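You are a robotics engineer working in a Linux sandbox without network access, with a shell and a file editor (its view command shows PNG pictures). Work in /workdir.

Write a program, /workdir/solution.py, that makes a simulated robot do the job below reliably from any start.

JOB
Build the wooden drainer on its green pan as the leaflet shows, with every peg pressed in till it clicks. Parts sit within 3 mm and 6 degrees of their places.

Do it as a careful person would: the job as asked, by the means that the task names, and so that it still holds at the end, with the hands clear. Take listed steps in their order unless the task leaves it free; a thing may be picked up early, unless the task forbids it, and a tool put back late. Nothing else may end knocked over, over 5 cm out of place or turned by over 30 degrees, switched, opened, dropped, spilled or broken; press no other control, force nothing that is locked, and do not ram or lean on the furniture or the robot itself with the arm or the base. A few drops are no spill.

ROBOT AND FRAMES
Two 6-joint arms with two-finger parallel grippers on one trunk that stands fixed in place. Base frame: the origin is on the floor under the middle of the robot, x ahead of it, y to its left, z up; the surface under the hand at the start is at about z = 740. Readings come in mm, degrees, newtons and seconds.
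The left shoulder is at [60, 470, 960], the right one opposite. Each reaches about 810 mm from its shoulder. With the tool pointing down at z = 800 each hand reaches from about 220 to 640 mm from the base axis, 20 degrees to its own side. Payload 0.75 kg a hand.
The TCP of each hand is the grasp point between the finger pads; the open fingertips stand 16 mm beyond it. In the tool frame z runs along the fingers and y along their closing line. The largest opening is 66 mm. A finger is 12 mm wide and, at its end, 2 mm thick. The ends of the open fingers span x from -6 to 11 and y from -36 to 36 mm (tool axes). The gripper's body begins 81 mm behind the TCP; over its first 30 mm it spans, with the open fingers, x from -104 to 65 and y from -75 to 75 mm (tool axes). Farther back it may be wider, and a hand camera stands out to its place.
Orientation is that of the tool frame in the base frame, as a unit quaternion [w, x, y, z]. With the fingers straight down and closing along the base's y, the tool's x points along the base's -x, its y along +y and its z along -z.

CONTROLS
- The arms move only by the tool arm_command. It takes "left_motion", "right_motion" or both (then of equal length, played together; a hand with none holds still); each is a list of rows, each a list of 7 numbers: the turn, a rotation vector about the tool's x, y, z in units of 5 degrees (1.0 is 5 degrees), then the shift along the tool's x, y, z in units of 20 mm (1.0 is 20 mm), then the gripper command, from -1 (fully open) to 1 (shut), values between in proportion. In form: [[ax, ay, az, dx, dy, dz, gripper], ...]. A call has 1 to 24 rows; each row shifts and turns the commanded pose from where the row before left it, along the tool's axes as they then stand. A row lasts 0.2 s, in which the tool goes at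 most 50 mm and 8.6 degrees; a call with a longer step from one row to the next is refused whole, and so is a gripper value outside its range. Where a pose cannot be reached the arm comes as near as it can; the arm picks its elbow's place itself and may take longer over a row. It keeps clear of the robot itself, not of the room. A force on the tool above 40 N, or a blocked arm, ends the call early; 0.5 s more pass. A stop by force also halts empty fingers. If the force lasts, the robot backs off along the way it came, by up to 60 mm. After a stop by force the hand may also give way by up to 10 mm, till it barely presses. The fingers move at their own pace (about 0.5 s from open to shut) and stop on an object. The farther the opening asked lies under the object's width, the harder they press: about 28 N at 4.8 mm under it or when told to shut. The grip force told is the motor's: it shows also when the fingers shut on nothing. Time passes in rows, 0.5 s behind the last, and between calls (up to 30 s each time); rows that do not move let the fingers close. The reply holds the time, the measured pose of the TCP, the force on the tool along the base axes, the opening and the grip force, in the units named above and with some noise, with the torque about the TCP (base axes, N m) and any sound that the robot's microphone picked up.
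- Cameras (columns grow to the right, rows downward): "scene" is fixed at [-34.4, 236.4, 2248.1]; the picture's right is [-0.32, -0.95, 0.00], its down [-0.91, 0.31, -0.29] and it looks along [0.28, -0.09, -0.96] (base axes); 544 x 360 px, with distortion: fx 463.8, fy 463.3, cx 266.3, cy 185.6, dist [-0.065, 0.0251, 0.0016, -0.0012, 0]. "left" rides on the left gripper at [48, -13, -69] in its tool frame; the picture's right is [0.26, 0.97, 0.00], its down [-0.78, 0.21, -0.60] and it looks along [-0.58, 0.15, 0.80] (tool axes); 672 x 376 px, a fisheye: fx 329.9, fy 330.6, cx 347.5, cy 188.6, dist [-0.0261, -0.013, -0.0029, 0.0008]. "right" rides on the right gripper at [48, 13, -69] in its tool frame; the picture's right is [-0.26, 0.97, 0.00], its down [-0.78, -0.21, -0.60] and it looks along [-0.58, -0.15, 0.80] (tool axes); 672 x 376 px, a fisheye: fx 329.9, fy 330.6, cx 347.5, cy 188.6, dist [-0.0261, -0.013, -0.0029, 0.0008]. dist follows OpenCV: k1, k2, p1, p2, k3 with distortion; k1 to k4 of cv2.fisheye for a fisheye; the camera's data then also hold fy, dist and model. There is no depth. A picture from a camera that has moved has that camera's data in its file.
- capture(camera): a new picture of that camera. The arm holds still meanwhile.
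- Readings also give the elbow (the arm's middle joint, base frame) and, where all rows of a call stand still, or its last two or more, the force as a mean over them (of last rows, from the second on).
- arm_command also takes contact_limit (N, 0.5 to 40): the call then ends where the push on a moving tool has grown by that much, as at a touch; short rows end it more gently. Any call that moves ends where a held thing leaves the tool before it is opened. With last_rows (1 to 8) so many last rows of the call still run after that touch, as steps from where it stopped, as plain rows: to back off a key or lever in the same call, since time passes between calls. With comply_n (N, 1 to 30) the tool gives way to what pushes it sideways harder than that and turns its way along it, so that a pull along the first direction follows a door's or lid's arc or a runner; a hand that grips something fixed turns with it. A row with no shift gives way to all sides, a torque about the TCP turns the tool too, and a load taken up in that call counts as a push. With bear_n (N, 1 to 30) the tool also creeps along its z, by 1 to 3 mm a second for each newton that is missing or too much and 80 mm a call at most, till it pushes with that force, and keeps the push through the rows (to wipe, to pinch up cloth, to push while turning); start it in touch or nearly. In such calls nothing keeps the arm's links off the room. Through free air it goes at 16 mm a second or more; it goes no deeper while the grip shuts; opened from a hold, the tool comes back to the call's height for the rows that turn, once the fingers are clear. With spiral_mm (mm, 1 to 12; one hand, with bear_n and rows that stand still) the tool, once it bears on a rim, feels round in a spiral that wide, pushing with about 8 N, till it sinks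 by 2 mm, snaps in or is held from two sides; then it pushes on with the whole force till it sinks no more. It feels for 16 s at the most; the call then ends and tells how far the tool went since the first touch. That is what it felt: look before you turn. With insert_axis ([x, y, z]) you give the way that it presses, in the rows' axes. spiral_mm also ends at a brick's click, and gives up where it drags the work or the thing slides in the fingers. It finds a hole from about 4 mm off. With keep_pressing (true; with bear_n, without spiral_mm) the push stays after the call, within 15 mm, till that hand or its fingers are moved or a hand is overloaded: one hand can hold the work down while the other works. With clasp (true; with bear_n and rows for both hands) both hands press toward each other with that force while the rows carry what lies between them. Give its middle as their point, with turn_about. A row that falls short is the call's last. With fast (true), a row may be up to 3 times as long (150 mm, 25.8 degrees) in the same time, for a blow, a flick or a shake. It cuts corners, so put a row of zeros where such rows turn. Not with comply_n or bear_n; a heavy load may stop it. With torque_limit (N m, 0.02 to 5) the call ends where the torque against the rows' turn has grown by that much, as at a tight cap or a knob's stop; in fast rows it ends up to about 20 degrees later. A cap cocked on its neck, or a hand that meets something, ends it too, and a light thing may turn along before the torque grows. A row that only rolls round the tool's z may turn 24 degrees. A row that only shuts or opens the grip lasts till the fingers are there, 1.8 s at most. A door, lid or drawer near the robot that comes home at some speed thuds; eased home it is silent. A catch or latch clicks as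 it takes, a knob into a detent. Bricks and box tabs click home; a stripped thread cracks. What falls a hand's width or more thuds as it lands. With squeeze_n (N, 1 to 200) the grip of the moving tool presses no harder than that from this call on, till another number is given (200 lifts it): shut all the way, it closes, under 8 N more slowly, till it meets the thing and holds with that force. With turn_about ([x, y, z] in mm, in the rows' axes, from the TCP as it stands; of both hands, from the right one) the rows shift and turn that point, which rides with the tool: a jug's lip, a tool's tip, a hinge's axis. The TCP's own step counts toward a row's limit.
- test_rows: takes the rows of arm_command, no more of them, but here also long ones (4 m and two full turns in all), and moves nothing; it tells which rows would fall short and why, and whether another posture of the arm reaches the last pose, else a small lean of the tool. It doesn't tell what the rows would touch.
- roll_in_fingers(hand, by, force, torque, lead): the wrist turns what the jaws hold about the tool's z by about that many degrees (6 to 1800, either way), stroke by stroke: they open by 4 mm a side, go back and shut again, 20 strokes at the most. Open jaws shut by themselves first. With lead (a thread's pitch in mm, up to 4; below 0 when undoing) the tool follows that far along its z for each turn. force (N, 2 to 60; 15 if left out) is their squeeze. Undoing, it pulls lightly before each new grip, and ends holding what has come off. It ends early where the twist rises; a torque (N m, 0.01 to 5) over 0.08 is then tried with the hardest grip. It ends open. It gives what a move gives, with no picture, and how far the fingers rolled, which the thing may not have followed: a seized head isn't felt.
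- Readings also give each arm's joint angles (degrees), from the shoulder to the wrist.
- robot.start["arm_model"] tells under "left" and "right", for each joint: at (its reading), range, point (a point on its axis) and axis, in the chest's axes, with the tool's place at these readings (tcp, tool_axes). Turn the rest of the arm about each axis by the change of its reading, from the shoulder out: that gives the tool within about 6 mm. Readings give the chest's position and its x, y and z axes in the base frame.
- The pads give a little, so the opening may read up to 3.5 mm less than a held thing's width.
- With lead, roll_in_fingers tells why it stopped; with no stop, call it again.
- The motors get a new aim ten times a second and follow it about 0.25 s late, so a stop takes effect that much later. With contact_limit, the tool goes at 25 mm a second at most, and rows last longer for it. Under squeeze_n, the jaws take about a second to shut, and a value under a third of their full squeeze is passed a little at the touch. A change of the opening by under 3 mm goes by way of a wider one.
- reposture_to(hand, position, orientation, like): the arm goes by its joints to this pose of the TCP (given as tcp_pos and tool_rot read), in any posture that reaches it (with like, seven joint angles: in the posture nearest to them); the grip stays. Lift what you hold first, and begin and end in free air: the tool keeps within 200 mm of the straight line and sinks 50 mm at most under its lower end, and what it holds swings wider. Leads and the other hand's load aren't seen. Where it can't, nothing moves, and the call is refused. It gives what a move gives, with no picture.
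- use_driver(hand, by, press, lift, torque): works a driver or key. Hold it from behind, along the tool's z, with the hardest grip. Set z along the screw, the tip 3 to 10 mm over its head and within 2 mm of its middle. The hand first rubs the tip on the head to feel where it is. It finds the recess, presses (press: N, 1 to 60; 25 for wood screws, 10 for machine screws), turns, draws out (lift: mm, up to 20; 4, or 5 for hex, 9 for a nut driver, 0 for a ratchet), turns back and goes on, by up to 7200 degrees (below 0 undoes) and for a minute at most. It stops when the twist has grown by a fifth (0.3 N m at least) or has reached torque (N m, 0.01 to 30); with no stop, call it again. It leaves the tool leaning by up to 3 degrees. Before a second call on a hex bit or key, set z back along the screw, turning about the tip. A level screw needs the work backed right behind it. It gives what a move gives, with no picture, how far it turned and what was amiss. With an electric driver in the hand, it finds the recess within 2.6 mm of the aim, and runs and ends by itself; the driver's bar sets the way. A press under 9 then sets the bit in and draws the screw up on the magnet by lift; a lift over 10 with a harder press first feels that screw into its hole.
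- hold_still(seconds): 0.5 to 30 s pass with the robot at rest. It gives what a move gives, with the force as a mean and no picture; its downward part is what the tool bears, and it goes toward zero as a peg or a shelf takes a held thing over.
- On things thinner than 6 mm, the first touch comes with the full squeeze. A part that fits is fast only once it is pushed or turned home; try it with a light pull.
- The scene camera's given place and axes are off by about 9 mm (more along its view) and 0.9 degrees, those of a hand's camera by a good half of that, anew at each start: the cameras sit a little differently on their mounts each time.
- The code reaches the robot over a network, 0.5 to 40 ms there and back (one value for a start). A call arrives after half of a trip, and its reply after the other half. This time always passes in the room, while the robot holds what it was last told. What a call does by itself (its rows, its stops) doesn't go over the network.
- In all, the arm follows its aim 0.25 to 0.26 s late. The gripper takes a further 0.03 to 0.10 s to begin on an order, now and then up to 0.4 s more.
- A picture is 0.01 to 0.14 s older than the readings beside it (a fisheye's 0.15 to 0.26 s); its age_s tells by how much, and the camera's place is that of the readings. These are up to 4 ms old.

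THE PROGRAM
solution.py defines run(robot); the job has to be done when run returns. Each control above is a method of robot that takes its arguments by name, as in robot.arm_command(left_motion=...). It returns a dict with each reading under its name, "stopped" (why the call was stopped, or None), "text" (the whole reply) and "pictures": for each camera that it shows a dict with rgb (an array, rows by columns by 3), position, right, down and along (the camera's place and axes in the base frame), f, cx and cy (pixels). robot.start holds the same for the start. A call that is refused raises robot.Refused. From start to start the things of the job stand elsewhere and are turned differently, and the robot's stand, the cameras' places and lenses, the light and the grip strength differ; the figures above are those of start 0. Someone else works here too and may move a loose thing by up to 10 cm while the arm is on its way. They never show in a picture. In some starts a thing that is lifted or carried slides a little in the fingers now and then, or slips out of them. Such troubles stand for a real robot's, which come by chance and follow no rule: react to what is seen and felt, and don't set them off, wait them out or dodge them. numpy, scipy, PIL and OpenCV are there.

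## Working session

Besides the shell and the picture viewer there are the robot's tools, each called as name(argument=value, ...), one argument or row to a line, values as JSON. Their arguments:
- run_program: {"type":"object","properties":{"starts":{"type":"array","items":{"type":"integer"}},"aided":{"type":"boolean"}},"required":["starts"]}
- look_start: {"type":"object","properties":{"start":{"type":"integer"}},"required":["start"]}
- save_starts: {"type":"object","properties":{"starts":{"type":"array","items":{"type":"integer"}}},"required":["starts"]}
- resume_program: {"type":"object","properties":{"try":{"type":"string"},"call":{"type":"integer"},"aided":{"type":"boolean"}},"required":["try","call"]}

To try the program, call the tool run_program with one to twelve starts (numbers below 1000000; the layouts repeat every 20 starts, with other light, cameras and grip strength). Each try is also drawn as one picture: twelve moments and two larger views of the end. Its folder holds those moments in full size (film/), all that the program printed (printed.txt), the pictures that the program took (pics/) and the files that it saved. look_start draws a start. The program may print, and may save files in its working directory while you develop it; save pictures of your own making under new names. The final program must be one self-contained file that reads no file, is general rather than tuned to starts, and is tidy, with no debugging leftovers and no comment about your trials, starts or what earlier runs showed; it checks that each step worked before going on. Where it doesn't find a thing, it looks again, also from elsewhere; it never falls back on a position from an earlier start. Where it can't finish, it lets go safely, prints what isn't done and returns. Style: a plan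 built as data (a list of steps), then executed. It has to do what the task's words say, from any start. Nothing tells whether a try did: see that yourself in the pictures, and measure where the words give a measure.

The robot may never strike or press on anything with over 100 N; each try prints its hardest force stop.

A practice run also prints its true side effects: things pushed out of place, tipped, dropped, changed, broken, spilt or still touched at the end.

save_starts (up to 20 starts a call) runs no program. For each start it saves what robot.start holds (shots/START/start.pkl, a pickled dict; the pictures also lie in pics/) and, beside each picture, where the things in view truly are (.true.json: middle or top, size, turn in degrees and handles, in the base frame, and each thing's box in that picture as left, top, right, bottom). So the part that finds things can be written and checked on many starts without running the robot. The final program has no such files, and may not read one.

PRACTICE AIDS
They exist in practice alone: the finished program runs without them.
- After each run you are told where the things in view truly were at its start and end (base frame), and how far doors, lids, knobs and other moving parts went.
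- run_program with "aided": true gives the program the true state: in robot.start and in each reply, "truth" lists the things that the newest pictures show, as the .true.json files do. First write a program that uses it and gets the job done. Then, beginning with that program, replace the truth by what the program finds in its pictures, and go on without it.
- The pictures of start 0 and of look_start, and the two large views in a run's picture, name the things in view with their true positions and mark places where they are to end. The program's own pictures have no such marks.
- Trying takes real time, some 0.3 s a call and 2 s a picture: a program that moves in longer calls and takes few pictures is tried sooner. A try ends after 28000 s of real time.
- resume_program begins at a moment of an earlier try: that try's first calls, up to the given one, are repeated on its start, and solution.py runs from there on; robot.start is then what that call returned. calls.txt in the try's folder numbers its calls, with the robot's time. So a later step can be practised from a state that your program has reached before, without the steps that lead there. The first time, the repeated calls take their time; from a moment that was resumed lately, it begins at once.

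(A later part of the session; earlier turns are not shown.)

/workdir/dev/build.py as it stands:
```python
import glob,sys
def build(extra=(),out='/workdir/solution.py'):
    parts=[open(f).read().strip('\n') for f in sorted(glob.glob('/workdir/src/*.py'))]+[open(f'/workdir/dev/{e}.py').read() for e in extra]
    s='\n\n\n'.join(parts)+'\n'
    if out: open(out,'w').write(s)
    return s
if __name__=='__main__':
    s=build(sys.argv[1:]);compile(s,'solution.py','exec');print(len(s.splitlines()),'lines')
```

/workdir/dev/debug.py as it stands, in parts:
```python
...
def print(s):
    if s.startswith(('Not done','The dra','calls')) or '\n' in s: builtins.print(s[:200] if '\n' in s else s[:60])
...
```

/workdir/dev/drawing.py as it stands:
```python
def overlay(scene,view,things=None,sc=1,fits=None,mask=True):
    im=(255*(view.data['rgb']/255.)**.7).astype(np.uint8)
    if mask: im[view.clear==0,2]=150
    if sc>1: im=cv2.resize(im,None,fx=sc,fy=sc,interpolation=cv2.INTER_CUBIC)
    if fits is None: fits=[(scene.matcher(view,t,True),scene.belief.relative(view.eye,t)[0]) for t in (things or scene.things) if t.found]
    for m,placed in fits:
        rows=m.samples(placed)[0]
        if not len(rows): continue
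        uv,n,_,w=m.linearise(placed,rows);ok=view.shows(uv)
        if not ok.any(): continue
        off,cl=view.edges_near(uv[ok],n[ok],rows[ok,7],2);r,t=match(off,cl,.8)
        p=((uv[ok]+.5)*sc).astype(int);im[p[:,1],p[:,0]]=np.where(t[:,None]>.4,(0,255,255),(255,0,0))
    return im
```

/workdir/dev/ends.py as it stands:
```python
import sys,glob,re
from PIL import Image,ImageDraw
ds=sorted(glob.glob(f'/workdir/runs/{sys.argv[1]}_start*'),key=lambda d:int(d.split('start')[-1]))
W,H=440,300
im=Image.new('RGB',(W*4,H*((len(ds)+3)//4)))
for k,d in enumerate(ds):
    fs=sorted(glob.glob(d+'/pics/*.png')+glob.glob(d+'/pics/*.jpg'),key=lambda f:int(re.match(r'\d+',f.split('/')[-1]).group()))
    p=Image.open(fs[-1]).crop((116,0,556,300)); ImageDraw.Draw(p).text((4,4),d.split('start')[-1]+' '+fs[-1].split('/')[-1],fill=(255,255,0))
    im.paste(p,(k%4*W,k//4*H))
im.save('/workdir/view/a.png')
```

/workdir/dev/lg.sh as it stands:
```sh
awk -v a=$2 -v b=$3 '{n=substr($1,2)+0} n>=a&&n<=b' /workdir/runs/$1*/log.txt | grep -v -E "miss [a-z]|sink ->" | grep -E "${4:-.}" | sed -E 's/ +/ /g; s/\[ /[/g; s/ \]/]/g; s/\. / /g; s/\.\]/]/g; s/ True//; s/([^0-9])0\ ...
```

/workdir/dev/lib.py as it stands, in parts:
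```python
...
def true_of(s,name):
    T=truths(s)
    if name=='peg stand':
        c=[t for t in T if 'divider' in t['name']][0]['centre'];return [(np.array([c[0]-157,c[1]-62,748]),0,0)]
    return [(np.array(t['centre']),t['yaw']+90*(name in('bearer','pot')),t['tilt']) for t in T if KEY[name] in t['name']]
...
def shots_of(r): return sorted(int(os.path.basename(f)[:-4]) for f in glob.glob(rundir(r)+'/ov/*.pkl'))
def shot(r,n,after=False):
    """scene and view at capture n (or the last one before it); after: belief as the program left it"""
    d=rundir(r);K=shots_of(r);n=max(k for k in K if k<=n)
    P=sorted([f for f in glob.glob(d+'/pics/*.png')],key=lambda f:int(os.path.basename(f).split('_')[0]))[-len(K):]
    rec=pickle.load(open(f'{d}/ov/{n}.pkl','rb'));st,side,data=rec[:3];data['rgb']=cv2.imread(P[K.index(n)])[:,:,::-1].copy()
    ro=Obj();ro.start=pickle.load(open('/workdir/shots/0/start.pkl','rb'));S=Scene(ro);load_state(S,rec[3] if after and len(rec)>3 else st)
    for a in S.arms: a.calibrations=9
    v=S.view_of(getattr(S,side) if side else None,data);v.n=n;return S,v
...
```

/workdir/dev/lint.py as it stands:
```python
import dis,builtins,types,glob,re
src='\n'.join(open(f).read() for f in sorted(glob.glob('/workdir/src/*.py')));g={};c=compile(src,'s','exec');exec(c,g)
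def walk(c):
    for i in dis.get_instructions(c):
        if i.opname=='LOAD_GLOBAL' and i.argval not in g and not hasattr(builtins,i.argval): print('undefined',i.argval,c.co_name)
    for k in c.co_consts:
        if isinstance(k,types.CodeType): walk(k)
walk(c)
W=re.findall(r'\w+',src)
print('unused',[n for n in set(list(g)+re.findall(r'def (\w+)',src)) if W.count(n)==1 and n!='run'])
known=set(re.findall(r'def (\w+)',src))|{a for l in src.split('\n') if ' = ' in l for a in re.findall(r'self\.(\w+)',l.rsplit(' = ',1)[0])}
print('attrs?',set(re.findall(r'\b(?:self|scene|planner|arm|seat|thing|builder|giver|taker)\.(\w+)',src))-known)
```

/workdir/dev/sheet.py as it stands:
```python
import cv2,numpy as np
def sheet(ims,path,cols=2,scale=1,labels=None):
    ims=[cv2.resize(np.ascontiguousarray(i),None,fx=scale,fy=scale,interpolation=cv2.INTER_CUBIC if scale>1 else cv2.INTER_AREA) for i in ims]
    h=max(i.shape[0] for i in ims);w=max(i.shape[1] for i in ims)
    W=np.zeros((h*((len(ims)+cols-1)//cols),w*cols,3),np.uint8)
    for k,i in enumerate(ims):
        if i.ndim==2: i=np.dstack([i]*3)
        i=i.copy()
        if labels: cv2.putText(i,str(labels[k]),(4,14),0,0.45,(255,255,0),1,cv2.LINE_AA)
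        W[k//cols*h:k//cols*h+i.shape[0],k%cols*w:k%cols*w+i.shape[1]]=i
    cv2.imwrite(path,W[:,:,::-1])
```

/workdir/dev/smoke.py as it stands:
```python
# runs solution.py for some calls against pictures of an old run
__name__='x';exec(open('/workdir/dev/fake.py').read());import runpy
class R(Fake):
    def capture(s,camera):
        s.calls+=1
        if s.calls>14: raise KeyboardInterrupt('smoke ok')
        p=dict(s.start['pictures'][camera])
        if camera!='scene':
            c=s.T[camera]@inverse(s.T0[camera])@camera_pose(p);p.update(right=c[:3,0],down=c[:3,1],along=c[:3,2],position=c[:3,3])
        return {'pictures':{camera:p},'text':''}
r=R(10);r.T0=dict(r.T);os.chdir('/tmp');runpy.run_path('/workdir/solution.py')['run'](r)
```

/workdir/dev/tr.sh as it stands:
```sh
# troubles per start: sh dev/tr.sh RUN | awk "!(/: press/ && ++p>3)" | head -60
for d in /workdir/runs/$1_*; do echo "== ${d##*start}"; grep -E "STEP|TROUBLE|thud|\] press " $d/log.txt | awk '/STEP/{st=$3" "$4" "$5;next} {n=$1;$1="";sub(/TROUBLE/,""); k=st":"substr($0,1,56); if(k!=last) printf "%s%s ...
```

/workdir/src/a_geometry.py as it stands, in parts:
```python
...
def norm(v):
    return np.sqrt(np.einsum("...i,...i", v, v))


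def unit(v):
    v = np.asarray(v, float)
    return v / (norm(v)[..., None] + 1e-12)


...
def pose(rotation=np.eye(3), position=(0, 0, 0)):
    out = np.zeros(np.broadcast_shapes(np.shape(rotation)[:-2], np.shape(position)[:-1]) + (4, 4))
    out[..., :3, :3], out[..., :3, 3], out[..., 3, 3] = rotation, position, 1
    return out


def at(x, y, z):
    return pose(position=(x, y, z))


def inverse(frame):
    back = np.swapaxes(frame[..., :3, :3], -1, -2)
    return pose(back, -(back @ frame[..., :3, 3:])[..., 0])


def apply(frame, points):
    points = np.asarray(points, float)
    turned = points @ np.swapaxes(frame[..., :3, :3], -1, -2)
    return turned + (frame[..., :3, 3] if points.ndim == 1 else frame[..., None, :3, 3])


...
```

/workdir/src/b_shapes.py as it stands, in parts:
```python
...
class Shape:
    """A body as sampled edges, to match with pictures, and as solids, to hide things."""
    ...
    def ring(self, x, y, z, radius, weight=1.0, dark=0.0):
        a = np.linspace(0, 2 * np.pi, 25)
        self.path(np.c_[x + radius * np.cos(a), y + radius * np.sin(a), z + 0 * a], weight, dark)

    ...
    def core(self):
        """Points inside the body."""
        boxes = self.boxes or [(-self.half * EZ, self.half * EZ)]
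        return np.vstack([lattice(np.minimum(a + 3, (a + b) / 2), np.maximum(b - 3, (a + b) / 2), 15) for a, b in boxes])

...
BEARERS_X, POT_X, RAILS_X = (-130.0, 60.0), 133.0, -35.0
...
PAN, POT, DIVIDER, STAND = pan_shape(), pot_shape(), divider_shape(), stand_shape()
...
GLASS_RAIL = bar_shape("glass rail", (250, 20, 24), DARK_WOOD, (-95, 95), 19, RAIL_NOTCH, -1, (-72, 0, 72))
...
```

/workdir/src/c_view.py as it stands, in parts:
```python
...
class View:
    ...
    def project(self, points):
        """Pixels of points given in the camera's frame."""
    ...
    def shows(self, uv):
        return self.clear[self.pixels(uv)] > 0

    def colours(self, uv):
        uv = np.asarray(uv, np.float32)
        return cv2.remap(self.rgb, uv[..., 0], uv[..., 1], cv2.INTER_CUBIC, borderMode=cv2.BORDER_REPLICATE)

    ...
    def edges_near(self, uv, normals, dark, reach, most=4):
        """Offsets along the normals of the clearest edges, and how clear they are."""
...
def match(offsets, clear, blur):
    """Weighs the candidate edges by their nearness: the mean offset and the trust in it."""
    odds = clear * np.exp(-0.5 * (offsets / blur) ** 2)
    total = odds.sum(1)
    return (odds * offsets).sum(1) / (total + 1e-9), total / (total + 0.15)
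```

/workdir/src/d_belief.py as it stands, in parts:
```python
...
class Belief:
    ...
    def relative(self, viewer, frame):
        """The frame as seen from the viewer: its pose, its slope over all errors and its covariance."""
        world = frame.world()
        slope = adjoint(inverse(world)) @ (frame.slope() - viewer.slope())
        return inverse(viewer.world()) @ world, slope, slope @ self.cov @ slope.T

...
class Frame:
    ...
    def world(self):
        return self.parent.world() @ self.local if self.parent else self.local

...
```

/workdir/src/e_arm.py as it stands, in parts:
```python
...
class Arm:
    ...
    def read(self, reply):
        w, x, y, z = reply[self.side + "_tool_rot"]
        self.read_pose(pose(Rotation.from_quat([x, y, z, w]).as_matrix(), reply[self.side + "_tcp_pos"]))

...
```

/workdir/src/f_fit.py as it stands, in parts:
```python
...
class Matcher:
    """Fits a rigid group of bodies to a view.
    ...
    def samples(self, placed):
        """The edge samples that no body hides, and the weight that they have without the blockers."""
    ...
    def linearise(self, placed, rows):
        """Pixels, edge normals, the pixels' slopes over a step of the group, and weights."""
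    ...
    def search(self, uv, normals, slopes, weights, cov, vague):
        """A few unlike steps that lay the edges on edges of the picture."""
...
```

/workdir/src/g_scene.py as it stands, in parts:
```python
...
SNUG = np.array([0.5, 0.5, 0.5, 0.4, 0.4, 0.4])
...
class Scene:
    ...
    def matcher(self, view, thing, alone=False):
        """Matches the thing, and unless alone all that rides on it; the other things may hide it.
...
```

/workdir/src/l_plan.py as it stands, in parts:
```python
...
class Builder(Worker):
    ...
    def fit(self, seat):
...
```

```bash
cd /workdir && python - <<'E'
import glob,re
for d in sorted(glob.glob('runs/026_start*')+glob.glob('runs/024_start*')):
    L=open(d+'/log.txt').read().split('\n')
    i=[k for k,l in enumerate(L) if 'STEP pot' in l]; j=[k for k,l in enumerate(L) if 'STEP divider' in l]
    if not i or not j: continue
    S=L[i[0]:j[0]]
    def last(before):
        e=[k for k,l in enumerate(S) if re.search(before,l)][-1] if before else len(S)
        return [l for l in S[:e] if 'miss' in l][-1].split('->')[1]
    f=lambda s:' '.join('%5.1f'%float(x) for x in s.strip(' []').split())
    print(d[5:].ljust(13),S[0].split()[0],'aim',f(last(r'\] sink .*t=')),'| rel',f(last('release')),'| end',f(last(None)))
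E
cat dev/lib.py dev/state.py; cat dev/ov.py
```

```text
024_start104  [938] aim  -0.0   0.2   0.0  -0.9  -0.1   8.0 | rel   0.2   0.1  -0.0  -0.0   0.5   1.3 | end  -0.0   0.4  -0.2  -0.3   0.3   0.7
024_start86   [921] aim   0.0   0.0  -0.2  -0.6  -0.4  12.6 | rel   0.6  -0.1  -0.2  -0.7   0.4   0.4 | end   0.3   0.0  -0.1  -1.0   0.4   0.2
024_start89   [826] aim  -0.1  -0.1   0.0   0.5   0.5   9.9 | rel  -0.2   0.3  -0.2  -0.8  -0.6   1.2 | end  -0.8   0.7  -0.2  -0.9  -0.9   0.8
024_start90   [759] aim   0.1   0.2   0.2  -0.7  -0.1  10.1 | rel   0.1   0.6   0.2  -1.1   0.1   0.3 | end  -0.1   0.9   0.1  -1.5   0.1   0.2
024_start91   [977] aim   0.0   0.3   0.1   0.6   0.3  12.2 | rel  -0.2   0.3   0.1   0.3   1.0  -0.1 | end  -0.3   0.2   0.4   0.2   1.0  -0.1
024_start92   [790] aim  -0.3   0.1  -0.0  -0.9  -0.5   8.6 | rel   0.4   0.1  -0.1  -0.9   0.9   0.6 | end   0.5   0.3   0.0  -1.5   1.2   0.7
024_start93   [1102] aim   0.0   0.2   0.4  -0.4  -0.1  13.1 | rel   0.1   0.2   0.3   0.6  -0.3   0.1 | end   0.4   0.7   0.1   0.2  -0.1  -0.1
024_start95   [768] aim  -0.2  -0.1   0.2  -0.3  -0.6   7.9 | rel   0.3   0.3  -0.2  -1.8   0.5   0.9 | end   0.6   0.0  -0.4  -1.8   0.8   0.5
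026_start100  [991] aim  -0.1   0.2   0.1  -0.7  -0.7   9.0 | rel  -0.4  -0.0   0.1   0.6  -0.6   0.1 | end   0.1  -0.1   0.2   1.0  -0.0  -0.1
026_start101  [853] aim   0.1  -0.2  -0.1   0.5   0.3   9.4 | rel   0.2   0.1  -0.3  -1.4   1.4   0.9 | end  -0.2   0.3  -0.4  -1.6   1.2   0.8
026_start102  [1091] aim   0.1  -0.1   0.0   0.8  -0.2  12.7 | rel  -0.1  -0.2   0.1   1.4  -0.1  -0.3 | end   0.1  -0.3  -0.1   1.5  -0.1  -0.2
026_start103  [1000] aim   0.4  -0.3   0.1   0.4   0.4  11.3 | rel   0.0   0.2  -0.0   0.6  -1.3   0.7 | end   0.0   0.2   0.0   0.1  -1.1   0.4
026_start105  [1239] aim  -0.2   0.2  -0.2  -1.8  -0.8   6.8 | rel   0.0  -0.3   0.1  -1.7   1.7  -0.2 | end   1.5  -0.4   0.3  -1.4   2.5   0.2
026_start110  [912] aim   0.0   0.0   0.1   0.2   0.2  10.7 | rel   0.5  -0.1  -0.3  -0.9   1.1   1.5 | end   0.1   0.3   0.0  -1.8   1.2   1.2
026_start114  [874] aim  -0.3   0.1   0.0  -0.7  -0.4   9.1 | rel   0.0   0.4  -0.1  -0.1   1.8   1.4 | end  -0.2  -0.2  -0.1   0.1   1.7   1.4
026_start96   [1151] aim  -0.0   0.2   0.3  -0.7   0.8   5.8 | rel  -0.4   0.3   0.2   0.3   0.6   0.9 | end  -0.8   0.0  -0.2   0.1   0.3   0.6
026_start98   [990] aim   0.1  -0.0  -0.0  -0.5  -0.0   9.8 | rel   0.3  -0.2  -0.0  -0.4  -0.2   0.2 | end   0.2  -0.1   0.0  -0.5  -0.2   0.1
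026_start99   [904] aim  -0.3   0.2   0.1  -0.5  -0.5  10.2 | rel   0.2  -0.1  -0.3  -0.2   0.3   0.3 | end   0.3   0.0  -0.3  -0.8   0.9   0.4
import sys,pickle,json,time,glob,os; sys.path.insert(0,'/workdir/dev')
for _f in sorted(glob.glob('/workdir/src/*.py')): exec(compile(open(_f).read(),_f,'exec'))
from sheet import sheet
np.set_printoptions(suppress=True,precision=2,linewidth=200)
exec(open('/workdir/dev/drawing.py').read())
def unpack(r):
    r=dict(r);r['pictures']={k:dict(p,rgb=cv2.imdecode(p['rgb'],1)) for k,p in r['pictures'].items()};return r
class Obj: pass
def survey(s):
    L=pickle.load(open(f'/workdir/data/survey{s}.pkl','rb'));r=Obj();r.start=unpack(L[0][1]);return r,L[1:18]
def truths(s):
    seen={}
    for c in ['scene','left','right']:
        for t in json.load(open(f'/workdir/shots/{s%20}/pics/000_{c}.true.json'))['things']: seen[(t['name'],tuple(t['centre']))]=t
    return list(seen.values())
KEY={'pan':'pan','bearer':'bearer','plate rail':'plate rail','glass rail':'glass rail','pot':'cutlery','divider':'divider'}
def true_of(s,name):
    T=truths(s)
    if name=='peg stand':
        c=[t for t in T if 'divider' in t['name']][0]['centre'];return [(np.array([c[0]-157,c[1]-62,748]),0,0)]
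    return [(np.array(t['centre']),t['yaw']+90*(name in('bearer','pot')),t['tilt']) for t in T if KEY[name] in t['name']]
def survey_view(s,want):
    r,L=survey(s);S=Scene(r);k=-1
    for e in L:
        if e[0]=='move': getattr(S,e[1]).read(e[5]);continue
        k+=1;v=S.view_of(getattr(S,e[1],None),unpack(e[2])['pictures'][e[1]])
        if k==want: return S,v
def rundir(r): return sorted(glob.glob(f'/workdir/runs/{r}*'),key=len)[0]
def shots_of(r): return sorted(int(os.path.basename(f)[:-4]) for f in glob.glob(rundir(r)+'/ov/*.pkl'))
def shot(r,n,after=False):
    """scene and view at capture n (or the last one before it); after: belief as the program left it"""
    d=rundir(r);K=shots_of(r);n=max(k for k in K if k<=n)
    P=sorted([f for f in glob.glob(d+'/pics/*.png')],key=lambda f:int(os.path.basename(f).split('_')[0]))[-len(K):]
    rec=pickle.load(open(f'{d}/ov/{n}.pkl','rb'));st,side,data=rec[:3];data['rgb']=cv2.imread(P[K.index(n)])[:,:,::-1].copy()
    ro=Obj();ro.start=pickle.load(open('/workdir/shots/0/start.pkl','rb'));S=Scene(ro);load_state(S,rec[3] if after and len(rec)>3 else st)
    for a in S.arms: a.calibrations=9
    v=S.view_of(getattr(S,side) if side else None,data);v.n=n;return S,v
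exec(open('/workdir/dev/state.py').read())
def seats_of(S):
    seats=leaflet_seats(S.pan);used=[]
    for s in seats:
        if not all(s.supports): continue
        t=min([t for t in S.things if t.shape is s.shape],key=lambda t:norm((t.world()-s.pose())[:3,3]))
        if norm((t.world()-s.pose())[:3,3])<15: s.thing=t
    return {s.name.replace(' of the','').replace(' rail',''):s for s in seats}
def wrap(a,p=360.): return (a+p/2)%p-p/2
def dump_state(S):
    F=S.belief.frames
    def enc(o): return {k:(('F',F.index(v)) if isinstance(v,Frame) else ('G',*v) if isinstance(v,Grasp) else v) for k,v in vars(o).items() if k not in('belief','robot','shape','lag','heard','sight','readings','body','haunts')}
    return dict(cov=S.belief.cov[np.triu_indices(len(S.belief.cov))],frames=[enc(f) for f in F],arms=[dict(enc(a),width=a.width) for a in S.arms],lags=[enc(a.lag) for a in S.arms])
def load_state(S,d):
    F=S.belief.frames;c=d['cov']
    if c.ndim==1: c=np.zeros_like(S.belief.cov);c[np.triu_indices(len(c))]=d['cov'];c=c+np.triu(c,1).T
    S.belief.cov=c.copy()
    for o,e in zip(F+S.arms+[a.lag for a in S.arms],d['frames']+d['arms']+d['lags']):
        for k,v in e.items():
            if k=='width': o.body.readings[o.side+'_gripper_width']=v
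            else: setattr(o,k,F[v[1]] if type(v) is tuple and v[:1]==('F',) else Grasp(*v[1:]) if type(v) is tuple and v[:1]==('G',) else v)
# ov.py RUN n[r|b][@x,y,zoom] ...   r: raw, b: belief before the picture
exec(open('/workdir/dev/lib.py').read())
if os.path.exists('/workdir/view/a.png'): os.remove('/workdir/view/a.png')
R=sys.argv[1];L=[];I=[]
for n in sys.argv[2:]:
    if ':' in n: R,n=n.split(':')
    n,_,z=n.partition('@');x,y,sc=map(int,z.split(',')) if z else (336,188,1)
    S,v=shot(R,int(n.rstrip('rb')),not n.endswith('b'));L.append(v.n);im=overlay(S,v,sc=sc,mask=False,fits=[] if n.endswith('r') else None)
    if z: im=np.pad(im,((188,188),(224,224),(0,0)))[y*sc:y*sc+376,x*sc:x*sc+448]
    I.append(im)
sheet(I,'/workdir/view/a.png',min(1344//max(i.shape[1] for i in I),len(I)),1,L)
```

```bash
cd /workdir && export OMP_NUM_THREADS=1 OPENBLAS_NUM_THREADS=1 && cat > dev/potx.py <<'E'
exec(open('/workdir/dev/lib.py').read())
import re
def part(f):
    s=Shape('p',(350,204,14));s.samples=PAN.samples[f(PAN.samples[:,0],PAN.samples[:,1],PAN.samples[:,2])];s.boxes=PAN.boxes;return s
G={'far ribs':part(lambda x,y,z:(abs(x+130)<15)&(abs(y)<70)),'near ribs':part(lambda x,y,z:(abs(x-60)<15)&(abs(y)<70)),
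'pot in':part(lambda x,y,z:(abs(x-102)<3)&(abs(y)<50)),'pot out':part(lambda x,y,z:(abs(x-164)<3)&(abs(y)<50)),
'end+':part(lambda x,y,z:(x>170)&(abs(y)<85)&(z>0)),'end-':part(lambda x,y,z:(x<-170)&(abs(y)<85)&(z>0))}
dx=np.arange(-4,4.01,.25);acc={k:[] for k in G}
for d in sorted(glob.glob('runs/02[346]_start*')):
    r=d[5:];L=open(d+'/log.txt').read().split('\n')
    a=[k for k,l in enumerate(L) if 'STEP measure' in l][0];b=[k for k,l in enumerate(L) if 'STEP find the pot' in l][0]
    for l in L[a:b]:
        if 'trk' in l and 'pan True' in l:
            S,v=shot(r,int(re.match(r'\[(\d+)',l).group(1)),True)
            P=inverse(v.eye.world())@S.pan.world();f=S.matcher(v,S.pan).fit(P,np.diag((3*SNUG)**2))
            if not f or f.share<.75: continue
            for k,s in G.items():
                m=Matcher(v,[(s,pose())]);rows=m.samples(f.placed)[0];rows=rows[abs(unit(rows[:,3:6])[:,1])>.9]
                rows=rows[v.shows(v.project(apply(f.placed,rows[:,:3])))]
                if len(rows)<30: continue
                sc=[]
                for x in dx:
                    uv,n,_,w=m.linearise(f.placed@at(x,0,0),rows);o,c=v.edges_near(uv,n,rows[:,7],2);sc.append(match(o,c,.5)[1].mean())
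                acc[k].append(sc)
for k,a in acc.items():
    m=np.mean(a,0);print(k.ljust(10),len(a),'peak',dx[m.argmax()],(100*m[::2]).round().astype(int))
E
python dev/potx.py
```

```text
far ribs   57 peak 0.0 [37 38 38 38 38 40 45 48 50 48 44 41 40 38 36 35 36]
near ribs  57 peak 0.25 [34 36 36 37 38 40 43 46 49 49 46 42 40 39 39 39 39]
pot in     57 peak 0.0 [37 38 39 41 43 46 49 52 53 50 44 38 36 36 38 39 38]
pot out    48 peak -0.75 [36 37 38 39 41 45 48 48 45 42 41 44 47 48 46 43 40]
end+       46 peak 0.0 [23 29 33 34 35 42 56 71 78 74 61 46 37 33 30 29 28]
end-       42 peak 0.0 [35 34 30 27 28 39 59 74 78 70 52 39 35 37 42 42 38]
```

```bash
cd /workdir && export OMP_NUM_THREADS=1 OPENBLAS_NUM_THREADS=1
python dev/build.py debug; python dev/lint.py; python dev/smoke.py 2>&1 | tail -3
```

```text
2385 lines
unused []
attrs? {'arm'}
KeyboardInterrupt: smoke ok

calls 17 sim 36s real 5s cpu 6s
```

run_program(
  starts=[108,115,109],
)

```text
start 108: the program ran to its end; ended at 2519 s after 950 calls; force stops 0; side effects: none; picture: runs/029_start108/film.png
truly, at the start (base frame, mm): green drainer pan middle [512.0, 117.0, 747.0], turned -93.0 degrees; notched bearer middle [494.0, 394.0, 761.0], turned -91.0 degrees; notched bearer middle [493.0, 344.0, 761.0], turned -91.0 degrees; plate rail middle [522.0, 714.0, 752.0], turned -157.0 degrees; plate rail middle [495.0, 444.0, 760.0], turned -1.0 degrees; glass rail middle [470.0, 535.0, 760.0], turned 176.0 degrees; cream cutlery pot middle [628.0, -300.0, 790.0], turned -114.0 degrees; green pot divider middle [575.0, -148.0, 798.0], turned -90.0 degrees; short drainer peg middle [370.0, -118.0, 786.0], turned -90.0 degrees; short drainer peg middle [370.0, -164.0,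 786.0], turned -90.0 degrees; short drainer peg middle [370.0, -210.0, 786.0], turned -90.0 degrees; short drainer peg middle [370.0, -256.0, 786.0], turned -90.0 degrees; short drainer peg middle [370.0, -302.0, 786.0], turned -90.0 degrees; short drainer peg middle [418.0, -118.0, 786.0], turned -90.0 degrees; short drainer peg middle [418.0, -164.0, 786.0], turned -90.0 degrees; short drainer peg middle [418.0, -210.0, 786.0], turned -90.0 degrees
truly, at the end (base frame, mm): green drainer pan middle [512.0, 117.0, 747.0], turned -93.0 degrees; notched bearer middle [494.0, 394.0, 761.0], turned -91.0 degrees; notched bearer middle [493.0, 344.0, 761.0], turned -91.0 degrees; plate rail middle [522.0, 714.0, 752.0], turned -157.0 degrees; plate rail middle [495.0, 444.0, 760.0], turned -1.0 degrees; glass rail middle [470.0, 535.0, 760.0], turned 176.0 degrees; cream cutlery pot middle [628.0, -300.0, 790.0], turned -114.0 degrees; green pot divider middle [575.0, -148.0, 798.0], turned -90.0 degrees; short drainer peg middle [370.0, -118.0, 786.0], turned -90.0 degrees; short drainer peg middle [370.0, -164.0, 786.0], turned -90.0 degrees; short drainer peg middle [370.0, -210.0, 786.0], turned -90.0 degrees; short drainer peg middle [370.0, -256.0, 786.0], turned -90.0 degrees; short drainer peg middle [370.0, -302.0, 786.0], turned -90.0 degrees; short drainer peg middle [418.0, -118.0, 786.0], turned -90.0 degrees; short drainer peg middle [418.0, -164.0, 786.0], turned -90.0 degrees; short drainer peg middle [418.0, -210.0, 786.0], turned -90.0 degrees
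Not done: find the bearers and rails; have the pan within re
calls 950 sim 2519s real 1817s cpu 412s

start 115: the program ran to its end; ended at 1452 s after 987 calls; force stops 0; side effects: none; picture: runs/029_start115/film.png
truly, at the start (base frame, mm): green drainer pan middle [521.0, 11.0, 747.0], turned -91.0 degrees; notched bearer middle [607.0, 323.0, 761.0], turned -92.0 degrees; notched bearer middle [351.0, 226.0, 761.0], turned 6.0 degrees; plate rail middle [482.0, 450.0, 760.0], turned 3.0 degrees; plate rail middle [521.0, 359.0, 760.0], turned -178.0 degrees; glass rail middle [485.0, 400.0, 760.0], turned 3.0 degrees; cream cutlery pot middle [652.0, -284.0, 788.0], turned 4.0 degrees; green pot divider middle [575.0, -248.0, 798.0], turned -90.0 degrees; short drainer peg middle [370.0, -218.0, 786.0], turned -90.0 degrees; short drainer peg middle [370.0, -264.0, 786.0], turned -90.0 degrees; short drainer peg middle [370.0, -310.0, 786.0], turned -90.0 degrees; short drainer peg middle [370.0, -356.0, 786.0], turned -90.0 degrees; short drainer peg middle [370.0, -402.0, 786.0], turned -90.0 degrees; short drainer peg middle [418.0, -218.0, 786.0], turned -90.0 degrees; short drainer peg middle [418.0, -264.0, 786.0], turned -90.0 degrees; short drainer peg middle [418.0, -310.0, 786.0], turned -90.0 degrees
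truly, at the end (base frame, mm): green drainer pan middle [509.0, 2.0, 747.0], turned -93.0 degrees; notched bearer middle [507.0, -58.0, 758.0], turned -93.0 degrees; notched bearer middle [515.0, 131.0, 758.0], turned 87.0 degrees; plate rail middle [450.0, 39.0, 765.0], turned -93.0 degrees; plate rail middle [511.0, 36.0, 765.0], turned 87.0 degrees; glass rail middle [573.0, 33.0, 765.0], turned -93.0 degrees; cream cutlery pot middle [503.0, -130.0, 787.0], turned 87.0 degrees; green pot divider middle [502.0, -130.0, 799.0], turned -93.0 degrees; short drainer peg middle [514.0, 108.0, 801.0], turned 13.0 degrees; short drainer peg middle [512.0, 72.0, 801.0], turned -32.0 degrees; short drainer peg middle [511.0, 36.0, 801.0], turned -64.0 degrees; short drainer peg middle [509.0, 0.0, 801.0], turned -45.0 degrees; short drainer peg middle [507.0, -36.0, 801.0], turned -47.0 degrees; short drainer peg middle [453.0, 111.0, 801.0], turned -46.0 degrees; short drainer peg middle [451.0, 75.0, 801.0], turned -63.0 degrees; short drainer peg middle [450.0, 40.0, 801.0], turned -64.0 degrees
The drainer is built.
calls 987 sim 1452s real 1560s cpu 142s

start 109: the program ran to its end; ended at 1708 s after 1272 calls; force stops 0; side effects: none; picture: runs/029_start109/film.png
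truly, at the start (base frame, mm): green drainer pan middle [510.0, 20.0, 747.0], turned -90.0 degrees; notched bearer middle [592.0, 278.0, 761.0], turned -80.0 degrees; notched bearer middle [379.0, 240.0, 761.0], turned -104.0 degrees; plate rail middle [650.0, 553.0, 752.0], turned 173.0 degrees; plate rail middle [539.0, 328.0, 760.0], turned 0.0 degrees; glass rail middle [490.0, 400.0, 760.0], turned 0.0 degrees; cream cutlery pot middle [507.0, -456.0, 788.0], turned 163.0 degrees; green pot divider middle [575.0, -248.0, 798.0], turned -90.0 degrees; short drainer peg middle [370.0, -218.0, 786.0], turned -90.0 degrees; short drainer peg middle [370.0, -264.0, 786.0], turned -90.0 degrees; short drainer peg middle [370.0, -310.0, 786.0], turned -90.0 degrees; short drainer peg middle [370.0, -356.0, 786.0], turned -90.0 degrees; short drainer peg middle [370.0, -402.0, 786.0], turned -90.0 degrees; short drainer peg middle [418.0, -218.0, 786.0], turned -90.0 degrees; short drainer peg middle [418.0, -264.0, 786.0], turned -90.0 degrees; short drainer peg middle [418.0, -310.0, 786.0], turned -90.0 degrees
truly, at the end (base frame, mm): green drainer pan middle [500.0, 13.0, 747.0], turned -91.0 degrees; notched bearer middle [499.0, -47.0, 758.0], turned -91.0 degrees; notched bearer middle [503.0, 143.0, 758.0], turned -91.0 degrees; plate rail middle [440.0, 49.0, 765.0], turned 89.0 degrees; plate rail middle [501.0, 48.0, 765.0], turned -91.0 degrees; glass rail middle [563.0, 47.0, 765.0], turned -91.0 degrees; cream cutlery pot middle [497.0, -118.0, 787.0], turned 89.0 degrees; green pot divider middle [497.0, -118.0, 799.0], turned -91.0 degrees; short drainer peg middle [502.0, 120.0, 801.0], turned 28.0 degrees; short drainer peg middle [501.0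, 84.0, 801.0], turned -30.0 degrees; short drainer peg middle [501.0, 48.0, 801.0], turned -61.0 degrees; short drainer peg middle [500.0, 12.0, 801.0], turned -44.0 degrees; short drainer peg middle [499.0, -24.0, 801.0], turned -44.0 degrees; short drainer peg middle [441.0, 121.0, 801.0], turned -44.0 degrees; short drainer peg middle [440.0, 85.0, 801.0], turned -48.0 degrees; short drainer peg middle [439.0, 49.0, 801.0], turned -29.0 degrees
The drainer is built.
calls 1272 sim 1708s real 2112s cpu 190s
```

```bash
cd /workdir; sh dev/tr.sh 029 | cut -c1-160 | head -24; grep -n "STEP\|saw\|trk\|TROUBLE" runs/029_start108/log.txt | sed -n '/bearers and/,$p' | cut -d: -f2- | cut -c1-110 | head -48
```

```text
== 108
[133] find the bearers:  not found: plate rail+++++++++++
== 109
[246] front  :  the plate rail is not where it was
[937] divider  :  the divider does not go in++
== 115
[372] peg 1 glass:  the tall peg is not gripped
[47] STEP find the bearers ands
[49]    saw glass rail sc0.77 sh1.00 [519. 709. 757.] 23 1
[49]    saw glass rail sc0.62 sh0.80 [476. 529. 753.] 176 90
[49]    saw glass rail sc0.49 sh0.98 [446. 552. 754.] 178 90
[49]    saw bearer sc0.46 sh0.71 [540. 337. 758.] 179 0
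[51]    saw plate rail sc0.80 sh0.96 [529. 710. 750.] 22 2
[56]    saw glass rail sc0.80 sh0.78 [501. 438. 759.] -2 1
[56]    saw glass rail sc0.73 sh1.00 [476. 529. 758.] 175 0
[64]    saw bearer sc0.73 sh1.00 [500. 388. 760.] 178 1
[64]    saw bearer sc0.79 sh1.00 [498. 338. 760.] 178 1
[133] TROUBLE not found: plate rail
[148]    saw plate rail sc0.50 sh0.39 [ 698. -388.  757.] 106 9
[204] TROUBLE not found: plate rail
[222]    saw plate rail sc0.53 sh0.36 [ 711. -385.  755.] 109 10
[282] TROUBLE not found: plate rail
[297]    saw plate rail sc0.50 sh0.36 [ 704. -385.  756.] 106 10
[354] TROUBLE not found: plate rail
[370]    saw plate rail sc0.46 sh0.39 [ 715. -371.  757.] 112 10
[422] TROUBLE not found: plate rail
[497] TROUBLE not found: plate rail
[514]    saw plate rail sc0.50 sh0.39 [ 712. -373.  757.] 112 8
[566]    saw plate rail sc0.46 sh0.51 [298. 726. 756.] 90 179
[571] TROUBLE not found: plate rail
[587]    saw plate rail sc0.51 sh0.38 [ 701. -380.  756.] 108 8
[646] TROUBLE not found: plate rail
[723] TROUBLE not found: plate rail
[798] TROUBLE not found: plate rail
[822]    saw plate rail sc0.45 sh0.93 [555. -89. 758.] 0 94
[868] TROUBLE not found: plate rail
[946] TROUBLE not found: plate rail
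[946] STEP free the hands
[948] STEP move the hands clear
```

```bash
cd /workdir && export OMP_NUM_THREADS=1 OPENBLAS_NUM_THREADS=1 && python dev/ov.py 029_start108 56r 58r && cat > dev/rails.py <<'E'
exec(open('/workdir/dev/lib.py').read())
import re
def rings(xs):
    s=Shape('r',(250,20,24));s.boxes=GLASS_RAIL.boxes
    for x in xs: s.ring(x,0,12,6.2,2,1)
    return s
EXTRA,COMMON=rings((-36,36)),rings((-72,0,72))
def support(v,s,P,bl):
    m=Matcher(v,[(s,pose())],bl);rows=m.samples(P)[0];rows=rows[v.shows(v.project(apply(P,rows[:,:3])))]
    if len(rows)<12: return np.nan
    uv,n,_,w=m.linearise(P,rows);return match(*v.edges_near(uv,n,rows[:,7],2),.8)[1].mean()
out=[]
for d in sorted(glob.glob('runs/02[13469]_start*')):
    r=d[5:];L=open(d+'/log.txt').read().split('\n');st=int(r.split('start')[1])
    k=[k for k,l in enumerate(L) if 'STEP' in l];a=[i for i in k if 'find the bearers' in L[i]][0];b=k[k.index(a)+1]
    num=lambda l:int(re.match(r'\[(\d+)',l).group(1))
    for n in [n for n in shots_of(r) if num(L[a])<n<=min(num(L[b]),num(L[a])+60)]:
        S,v=shot(r,n,True)
        if not v.fisheye: continue
        for t in S.bars[:3]:
            if not t.found: continue
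            glass=norm(true_of(st,'glass rail')[0][0]-t.world()[:3,3])<25;keep=t.shape;t.shape=GLASS_RAIL
            m=S.matcher(v,t);P,_,c=S.belief.relative(v.eye,t);f=m.fit(P,1.5*c+np.diag((SNUG)**2));t.shape=keep
            if not f or f.share<.7 or f.score<.55: continue
            uv=v.project(apply(f.placed,GLASS_RAIL.core()));c=np.log(v.colours(uv[v.shows(uv)][None])[0].clip(0)+3)
            face=unit(inverse(f.placed)[:3,3])[2]
            out.append((int(r[:3])*1000+st,n,S.bars.index(t),glass,f.score,face,support(v,EXTRA,f.placed,m.blockers),support(v,COMMON,f.placed,m.blockers),*np.median(c@[[1,1,1/3],[0,-2,1/3],[-1,1,1/3]],0)))
A=np.array(out);np.save('data/rails.npy',A)
for g in (0,1):
    B=A[A[:,3]==g];print('glass' if g else 'plate',len(B))
    for j,nm in enumerate('score face extra common r/b rb/gg level'.split(),4): print('  ',nm.ljust(7),np.nanpercentile(B[:,j],[0,2,10,50,90,98,100]),np.isnan(B[:,j]).sum())
E
python dev/rails.py
```

```text
plate 299
   score   [0.56 0.72 0.78 0.83 0.85 0.86 0.87] 0
   face    [-0.39  0.58  0.76  0.94  1.    1.    1.  ] 0
   extra   [0.57 0.78 0.83 0.86 0.87 0.87 0.87] 3
   common  [0.57 0.79 0.83 0.86 0.86 0.87 0.87] 3
   r/b     [0.4  0.45 0.58 0.67 0.78 0.83 0.85] 0
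   rb/gg   [-0.18 -0.16 -0.14 -0.1  -0.05 -0.01  0.07] 0
   level   [3.72 3.98 4.16 4.43 4.71 4.82 4.96] 0
glass 152
   score   [0.7  0.71 0.75 0.81 0.85 0.86 0.86] 0
   face    [0.45 0.61 0.81 0.94 0.99 1.   1.  ] 0
   extra   [0.01 0.01 0.05 0.09 0.13 0.2  0.28] 0
   common  [0.74 0.77 0.81 0.85 0.86 0.86 0.87] 0
   r/b     [0.31 0.47 0.58 0.71 0.88 0.97 0.99] 0
   rb/gg   [-0.01  0.01  0.02  0.06  0.11  0.13  0.14] 0
   level   [3.48 3.57 3.74 3.91 4.15 4.22 4.5 ] 0
```

View /workdir/view/a.png

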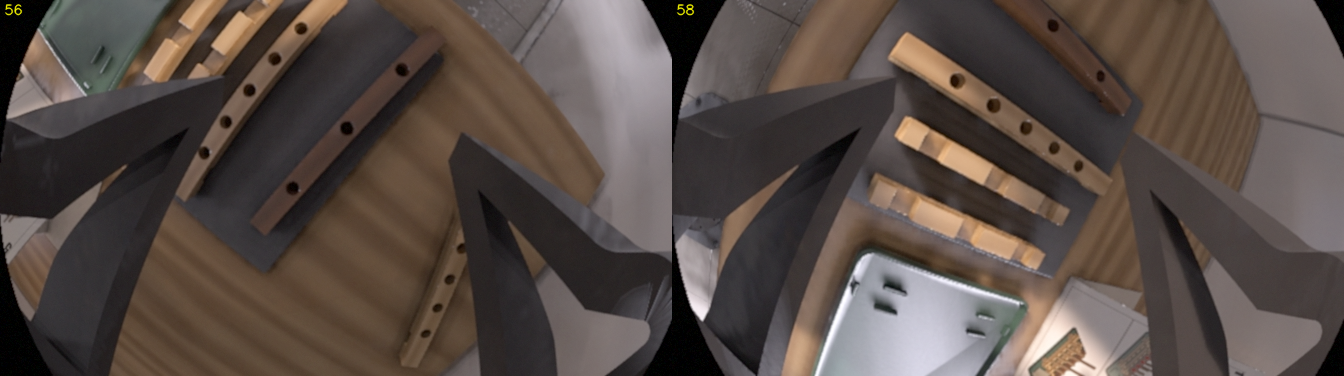

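```bash
cd /workdir; sed -n '/STEP divider/,$p' runs/029_start109/log.txt | grep -n "miss\|sink\|spot_for\|TROUBLE\|hand_over\|width\|release" | cut -d: -f2- | python -c "
import sys,re
o=[];last=None
for l in sys.stdin:
    l=l.strip()
    if 'miss' in l:
        last=l.split()[0]+' '+' '.join('%.1f'%float(x) for x in l.split('->')[1].strip(' []').split());
        if insink: o.append('   '+last)
    else:
        insink='sink' in l and '->' not in l
        if insink and '73' in l: o.append('aim'+last)
        if not insink: o.append(l[:60])
print('\n'.join(o[:34]));print('...');print('\n'.join(o[[k for k,x in enumerate(o) if 'release' in x][0]-14:][:15]))"
```

```text
Traceback (most recent call last):
  File "<string>", line 8, in <module>
    if insink: o.append('   '+last)
       ^^^^^^
NameError: name 'insink' is not defined
```

```bash
cd /workdir && cat > dev/divlog.py <<'E'
import sys,re,glob
for d in sum([sorted(glob.glob(f'/workdir/runs/{a}*')) for a in sys.argv[1:]],[]):
    T=open(d+'/log.txt').read()
    if 'STEP divider' not in T: continue
    o=[];last=None;insink=False
    for l in T[T.index('STEP divider'):].split('\n'):
        if 'release' in l: break
        if 'miss' in l:
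            m=[float(x) for x in l.split('->')[1].strip(' []').split()];last=(l.split()[0],m)
            if insink and o: 
                s='(%.1f %.1f %.0f)'%tuple(m[3:])
                if not o[-1].endswith(s) and o[-1].count('(')<5: o[-1]+=s
        elif re.search(r'\] sink .*t=',l):
            insink=True
            if ' 73.0' in l: o.append(last[0]+' '+'rot %.1f %.1f %.1f '%tuple(last[1][:3]))
        elif 'sink -> False' in l: insink=False;o[-1]+=' NO'
    print(d.split('/')[-1]);print('\n'.join(o))
E
python dev/divlog.py 029_start109 026
```

```text
029_start109
[855] rot -0.3 0.1 -0.1 (0.7 -2.0 78)(-1.1 -5.9 78) NO
[890] rot 0.0 -0.1 0.2 (0.1 -2.6 79)(-1.3 -4.6 79) NO
[927] rot -0.2 -0.0 0.0 (2.0 -3.5 78)(2.0 -5.6 79) NO
[969] rot 0.3 0.3 0.0 (1.2 -2.5 77)(1.9 -4.6 77) NO
[994] rot -0.2 -0.2 -0.1 (1.8 -2.8 78)(1.3 -5.2 78) NO
[1032] rot -0.1 -0.2 0.3 (2.2 -2.8 79)(0.9 -5.2 79) NO
[1063] rot 0.1 0.2 -0.1 (1.4 -2.2 78)(1.9 -3.6 78)(1.8 -3.4 78) NO
[1105] rot -0.1 -0.1 -0.1 (1.7 -2.0 79)(1.3 -4.9 79) NO
[1128] rot 0.1 -0.1 -0.1 (0.9 -2.8 79)(0.3 -4.9 79) NO
[1159] rot -0.1 0.2 -0.0 (0.5 -1.9 78)(0.8 -3.8 78)(1.1 -1.0 78) NO
[1186] rot -0.1 0.0 0.2 (1.9 -2.2 79)(1.7 -5.7 79) NO
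[1223] rot 0.3 0.2 -0.3 (0.5 -1.7 76)(2.1 -3.1 76)(0.2 -0.8 72)(1.0 -0.8 53)(1.5 -1.0 27)
026_start100
[1062] rot 0.2 -0.4 -0.0 (-0.6 1.7 79)(0.3 0.0 72)(0.3 0.2 54)(1.1 -0.3 31)(1.8 -0.1 5)
026_start101
[927] rot -0.3 -0.0 -0.0 (-0.4 -1.7 79)(-0.9 -2.5 79)(-0.4 -0.6 72)(0.9 -0.7 52)(1.0 -0.7 27)
026_start102
[1178] rot 0.1 0.1 0.1 (-0.2 -0.2 72)(0.8 -0.4 54)(1.0 0.2 28)(2.2 0.2 4)
026_start103
[1074] rot 0.0 0.0 0.0 (-0.6 -0.1 73)(-0.6 -0.2 54)(-0.7 -0.3 28)(-0.2 -0.7 5)
026_start105
[1319] rot 0.0 0.0 -0.1 (1.6 -1.6 77)(1.5 -0.5 77)(-0.4 1.2 78) NO
[1366] rot -0.3 -0.1 0.3 (6.2 -1.6 79) NO
[1380] rot -0.1 0.1 -0.3 (0.2 -0.1 70)(-0.3 -1.0 53)(-0.8 -1.5 28)(-0.7 -0.6 12)
026_start110
[985] rot 0.1 0.1 -0.0 (-1.3 0.4 78)(-0.6 -0.4 75)(-0.3 -0.6 56)(0.2 -0.6 31)(1.9 0.1 6)
026_start114
[941] rot -0.0 0.2 -0.3 (-1.0 -0.3 73)(0.5 -0.3 55)(-0.2 -0.6 28)(0.6 -0.7 12)
026_start96
[1232] rot -0.1 -0.1 -0.0 (1.8 -0.5 79)(-0.3 -0.9 78)(2.0 -2.4 78) NO
[1267] rot -0.2 0.2 0.4 (2.3 -0.2 79)(-0.5 0.2 71)(0.4 -0.5 54)(-0.6 -0.0 28)(0.2 -1.6 13)
026_start98
[1095] rot 0.0 -0.2 -0.1 (-0.5 0.7 79)(1.2 -1.8 80)(1.1 0.2 77) NO
[1139] rot 0.4 0.1 0.0 (-0.6 -0.2 80)(2.2 -0.8 80)(1.8 0.7 80) NO
[1183] rot 0.3 0.3 -0.2 (-0.9 1.3 78)(0.1 -0.0 75)(-0.7 0.2 57)(-0.2 -0.0 33)(-0.7 0.0 8)
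026_start99
[973] rot -0.1 -0.1 -0.1 (2.8 -1.7 78)(3.1 -2.1 78)(2.0 -2.5 79) NO
[999] rot -0.1 0.4 0.3 (-0.4 0.1 69)(-0.9 0.0 51)(-1.1 -0.4 27)(-0.1 -0.0 2)
```

```bash
cd /workdir && sh dev/lg.sh 029_start109 877 899 'mov|miss|divider|sink' | cut -c1-150 | tail -26
```

```text
[878] trk LR divider sc83/79 [0 -0 0 0 -0 0]
[878] miss -> [.07 -.1 -.08 -.74 -.99 85.81]
[879] mov r [403 -117 931] err [-.4 -1 -0] .2deg
[881] trk LR divider sc81/80 [0 -0 0 0 -0 0]
[881] miss -> [.04 -.15 -.08 -.59 -.86 85.99]
[882] mov r [402 -116 928] err [-1.4 -.5 -1.8] .4deg
[884] trk LR divider sc82/80 [0 -0 0 0 -0 -0]
[884] miss -> [.04 .24 -.05 -.84 -.16 83.93]
[885] mov r [401 -115 928] err [-2.1 .6 -1.7] .5deg
[887] trk LR divider sc82/83 [-0 0 -0 -0 -0 .1]
[887] miss -> [.16 .01 .33 .69 .95 83.12]
[888] mov r [402 -116 930] err [-.7 -0 .1] .3deg
[890] trk LR divider sc81/80 [-0 -0 0 0 -0 -0]
[890] miss -> [.01 -.14 .18 .21 -.65 85.13]
[890] sink left,right divider 73.0 t=1181
[891] mov r [405 -116 923] err [1.7 -.2 7.2] .6deg F [-0 -0 -0] [8.7, 6.6, 19.7]
[893] trk LR divider sc76/81 [-1 .1 .1 .1 .1 -.2]
[893] miss -> [.13 -.31 .18 .08 -2.58 79.09]
[896] mov r [405 -116 923] err [1.7 -.9 4.5] .8deg F [0 0 0] [6.0, 7.3, 17.2]
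[898] trk LR divider sc76/78 [.1 .8 .1 0 -.1 -0]
[898] miss -> [-.83 .48 .3 -1.32 -4.61 78.71]
[899] miss -> [-.68 .52 .31 -1.36 -2.95 78.69]
```

```bash
cd /workdir && export OMP_NUM_THREADS=1 OPENBLAS_NUM_THREADS=1 && python dev/ov.py 029_start109 896 897
```

```text
(no output)
```

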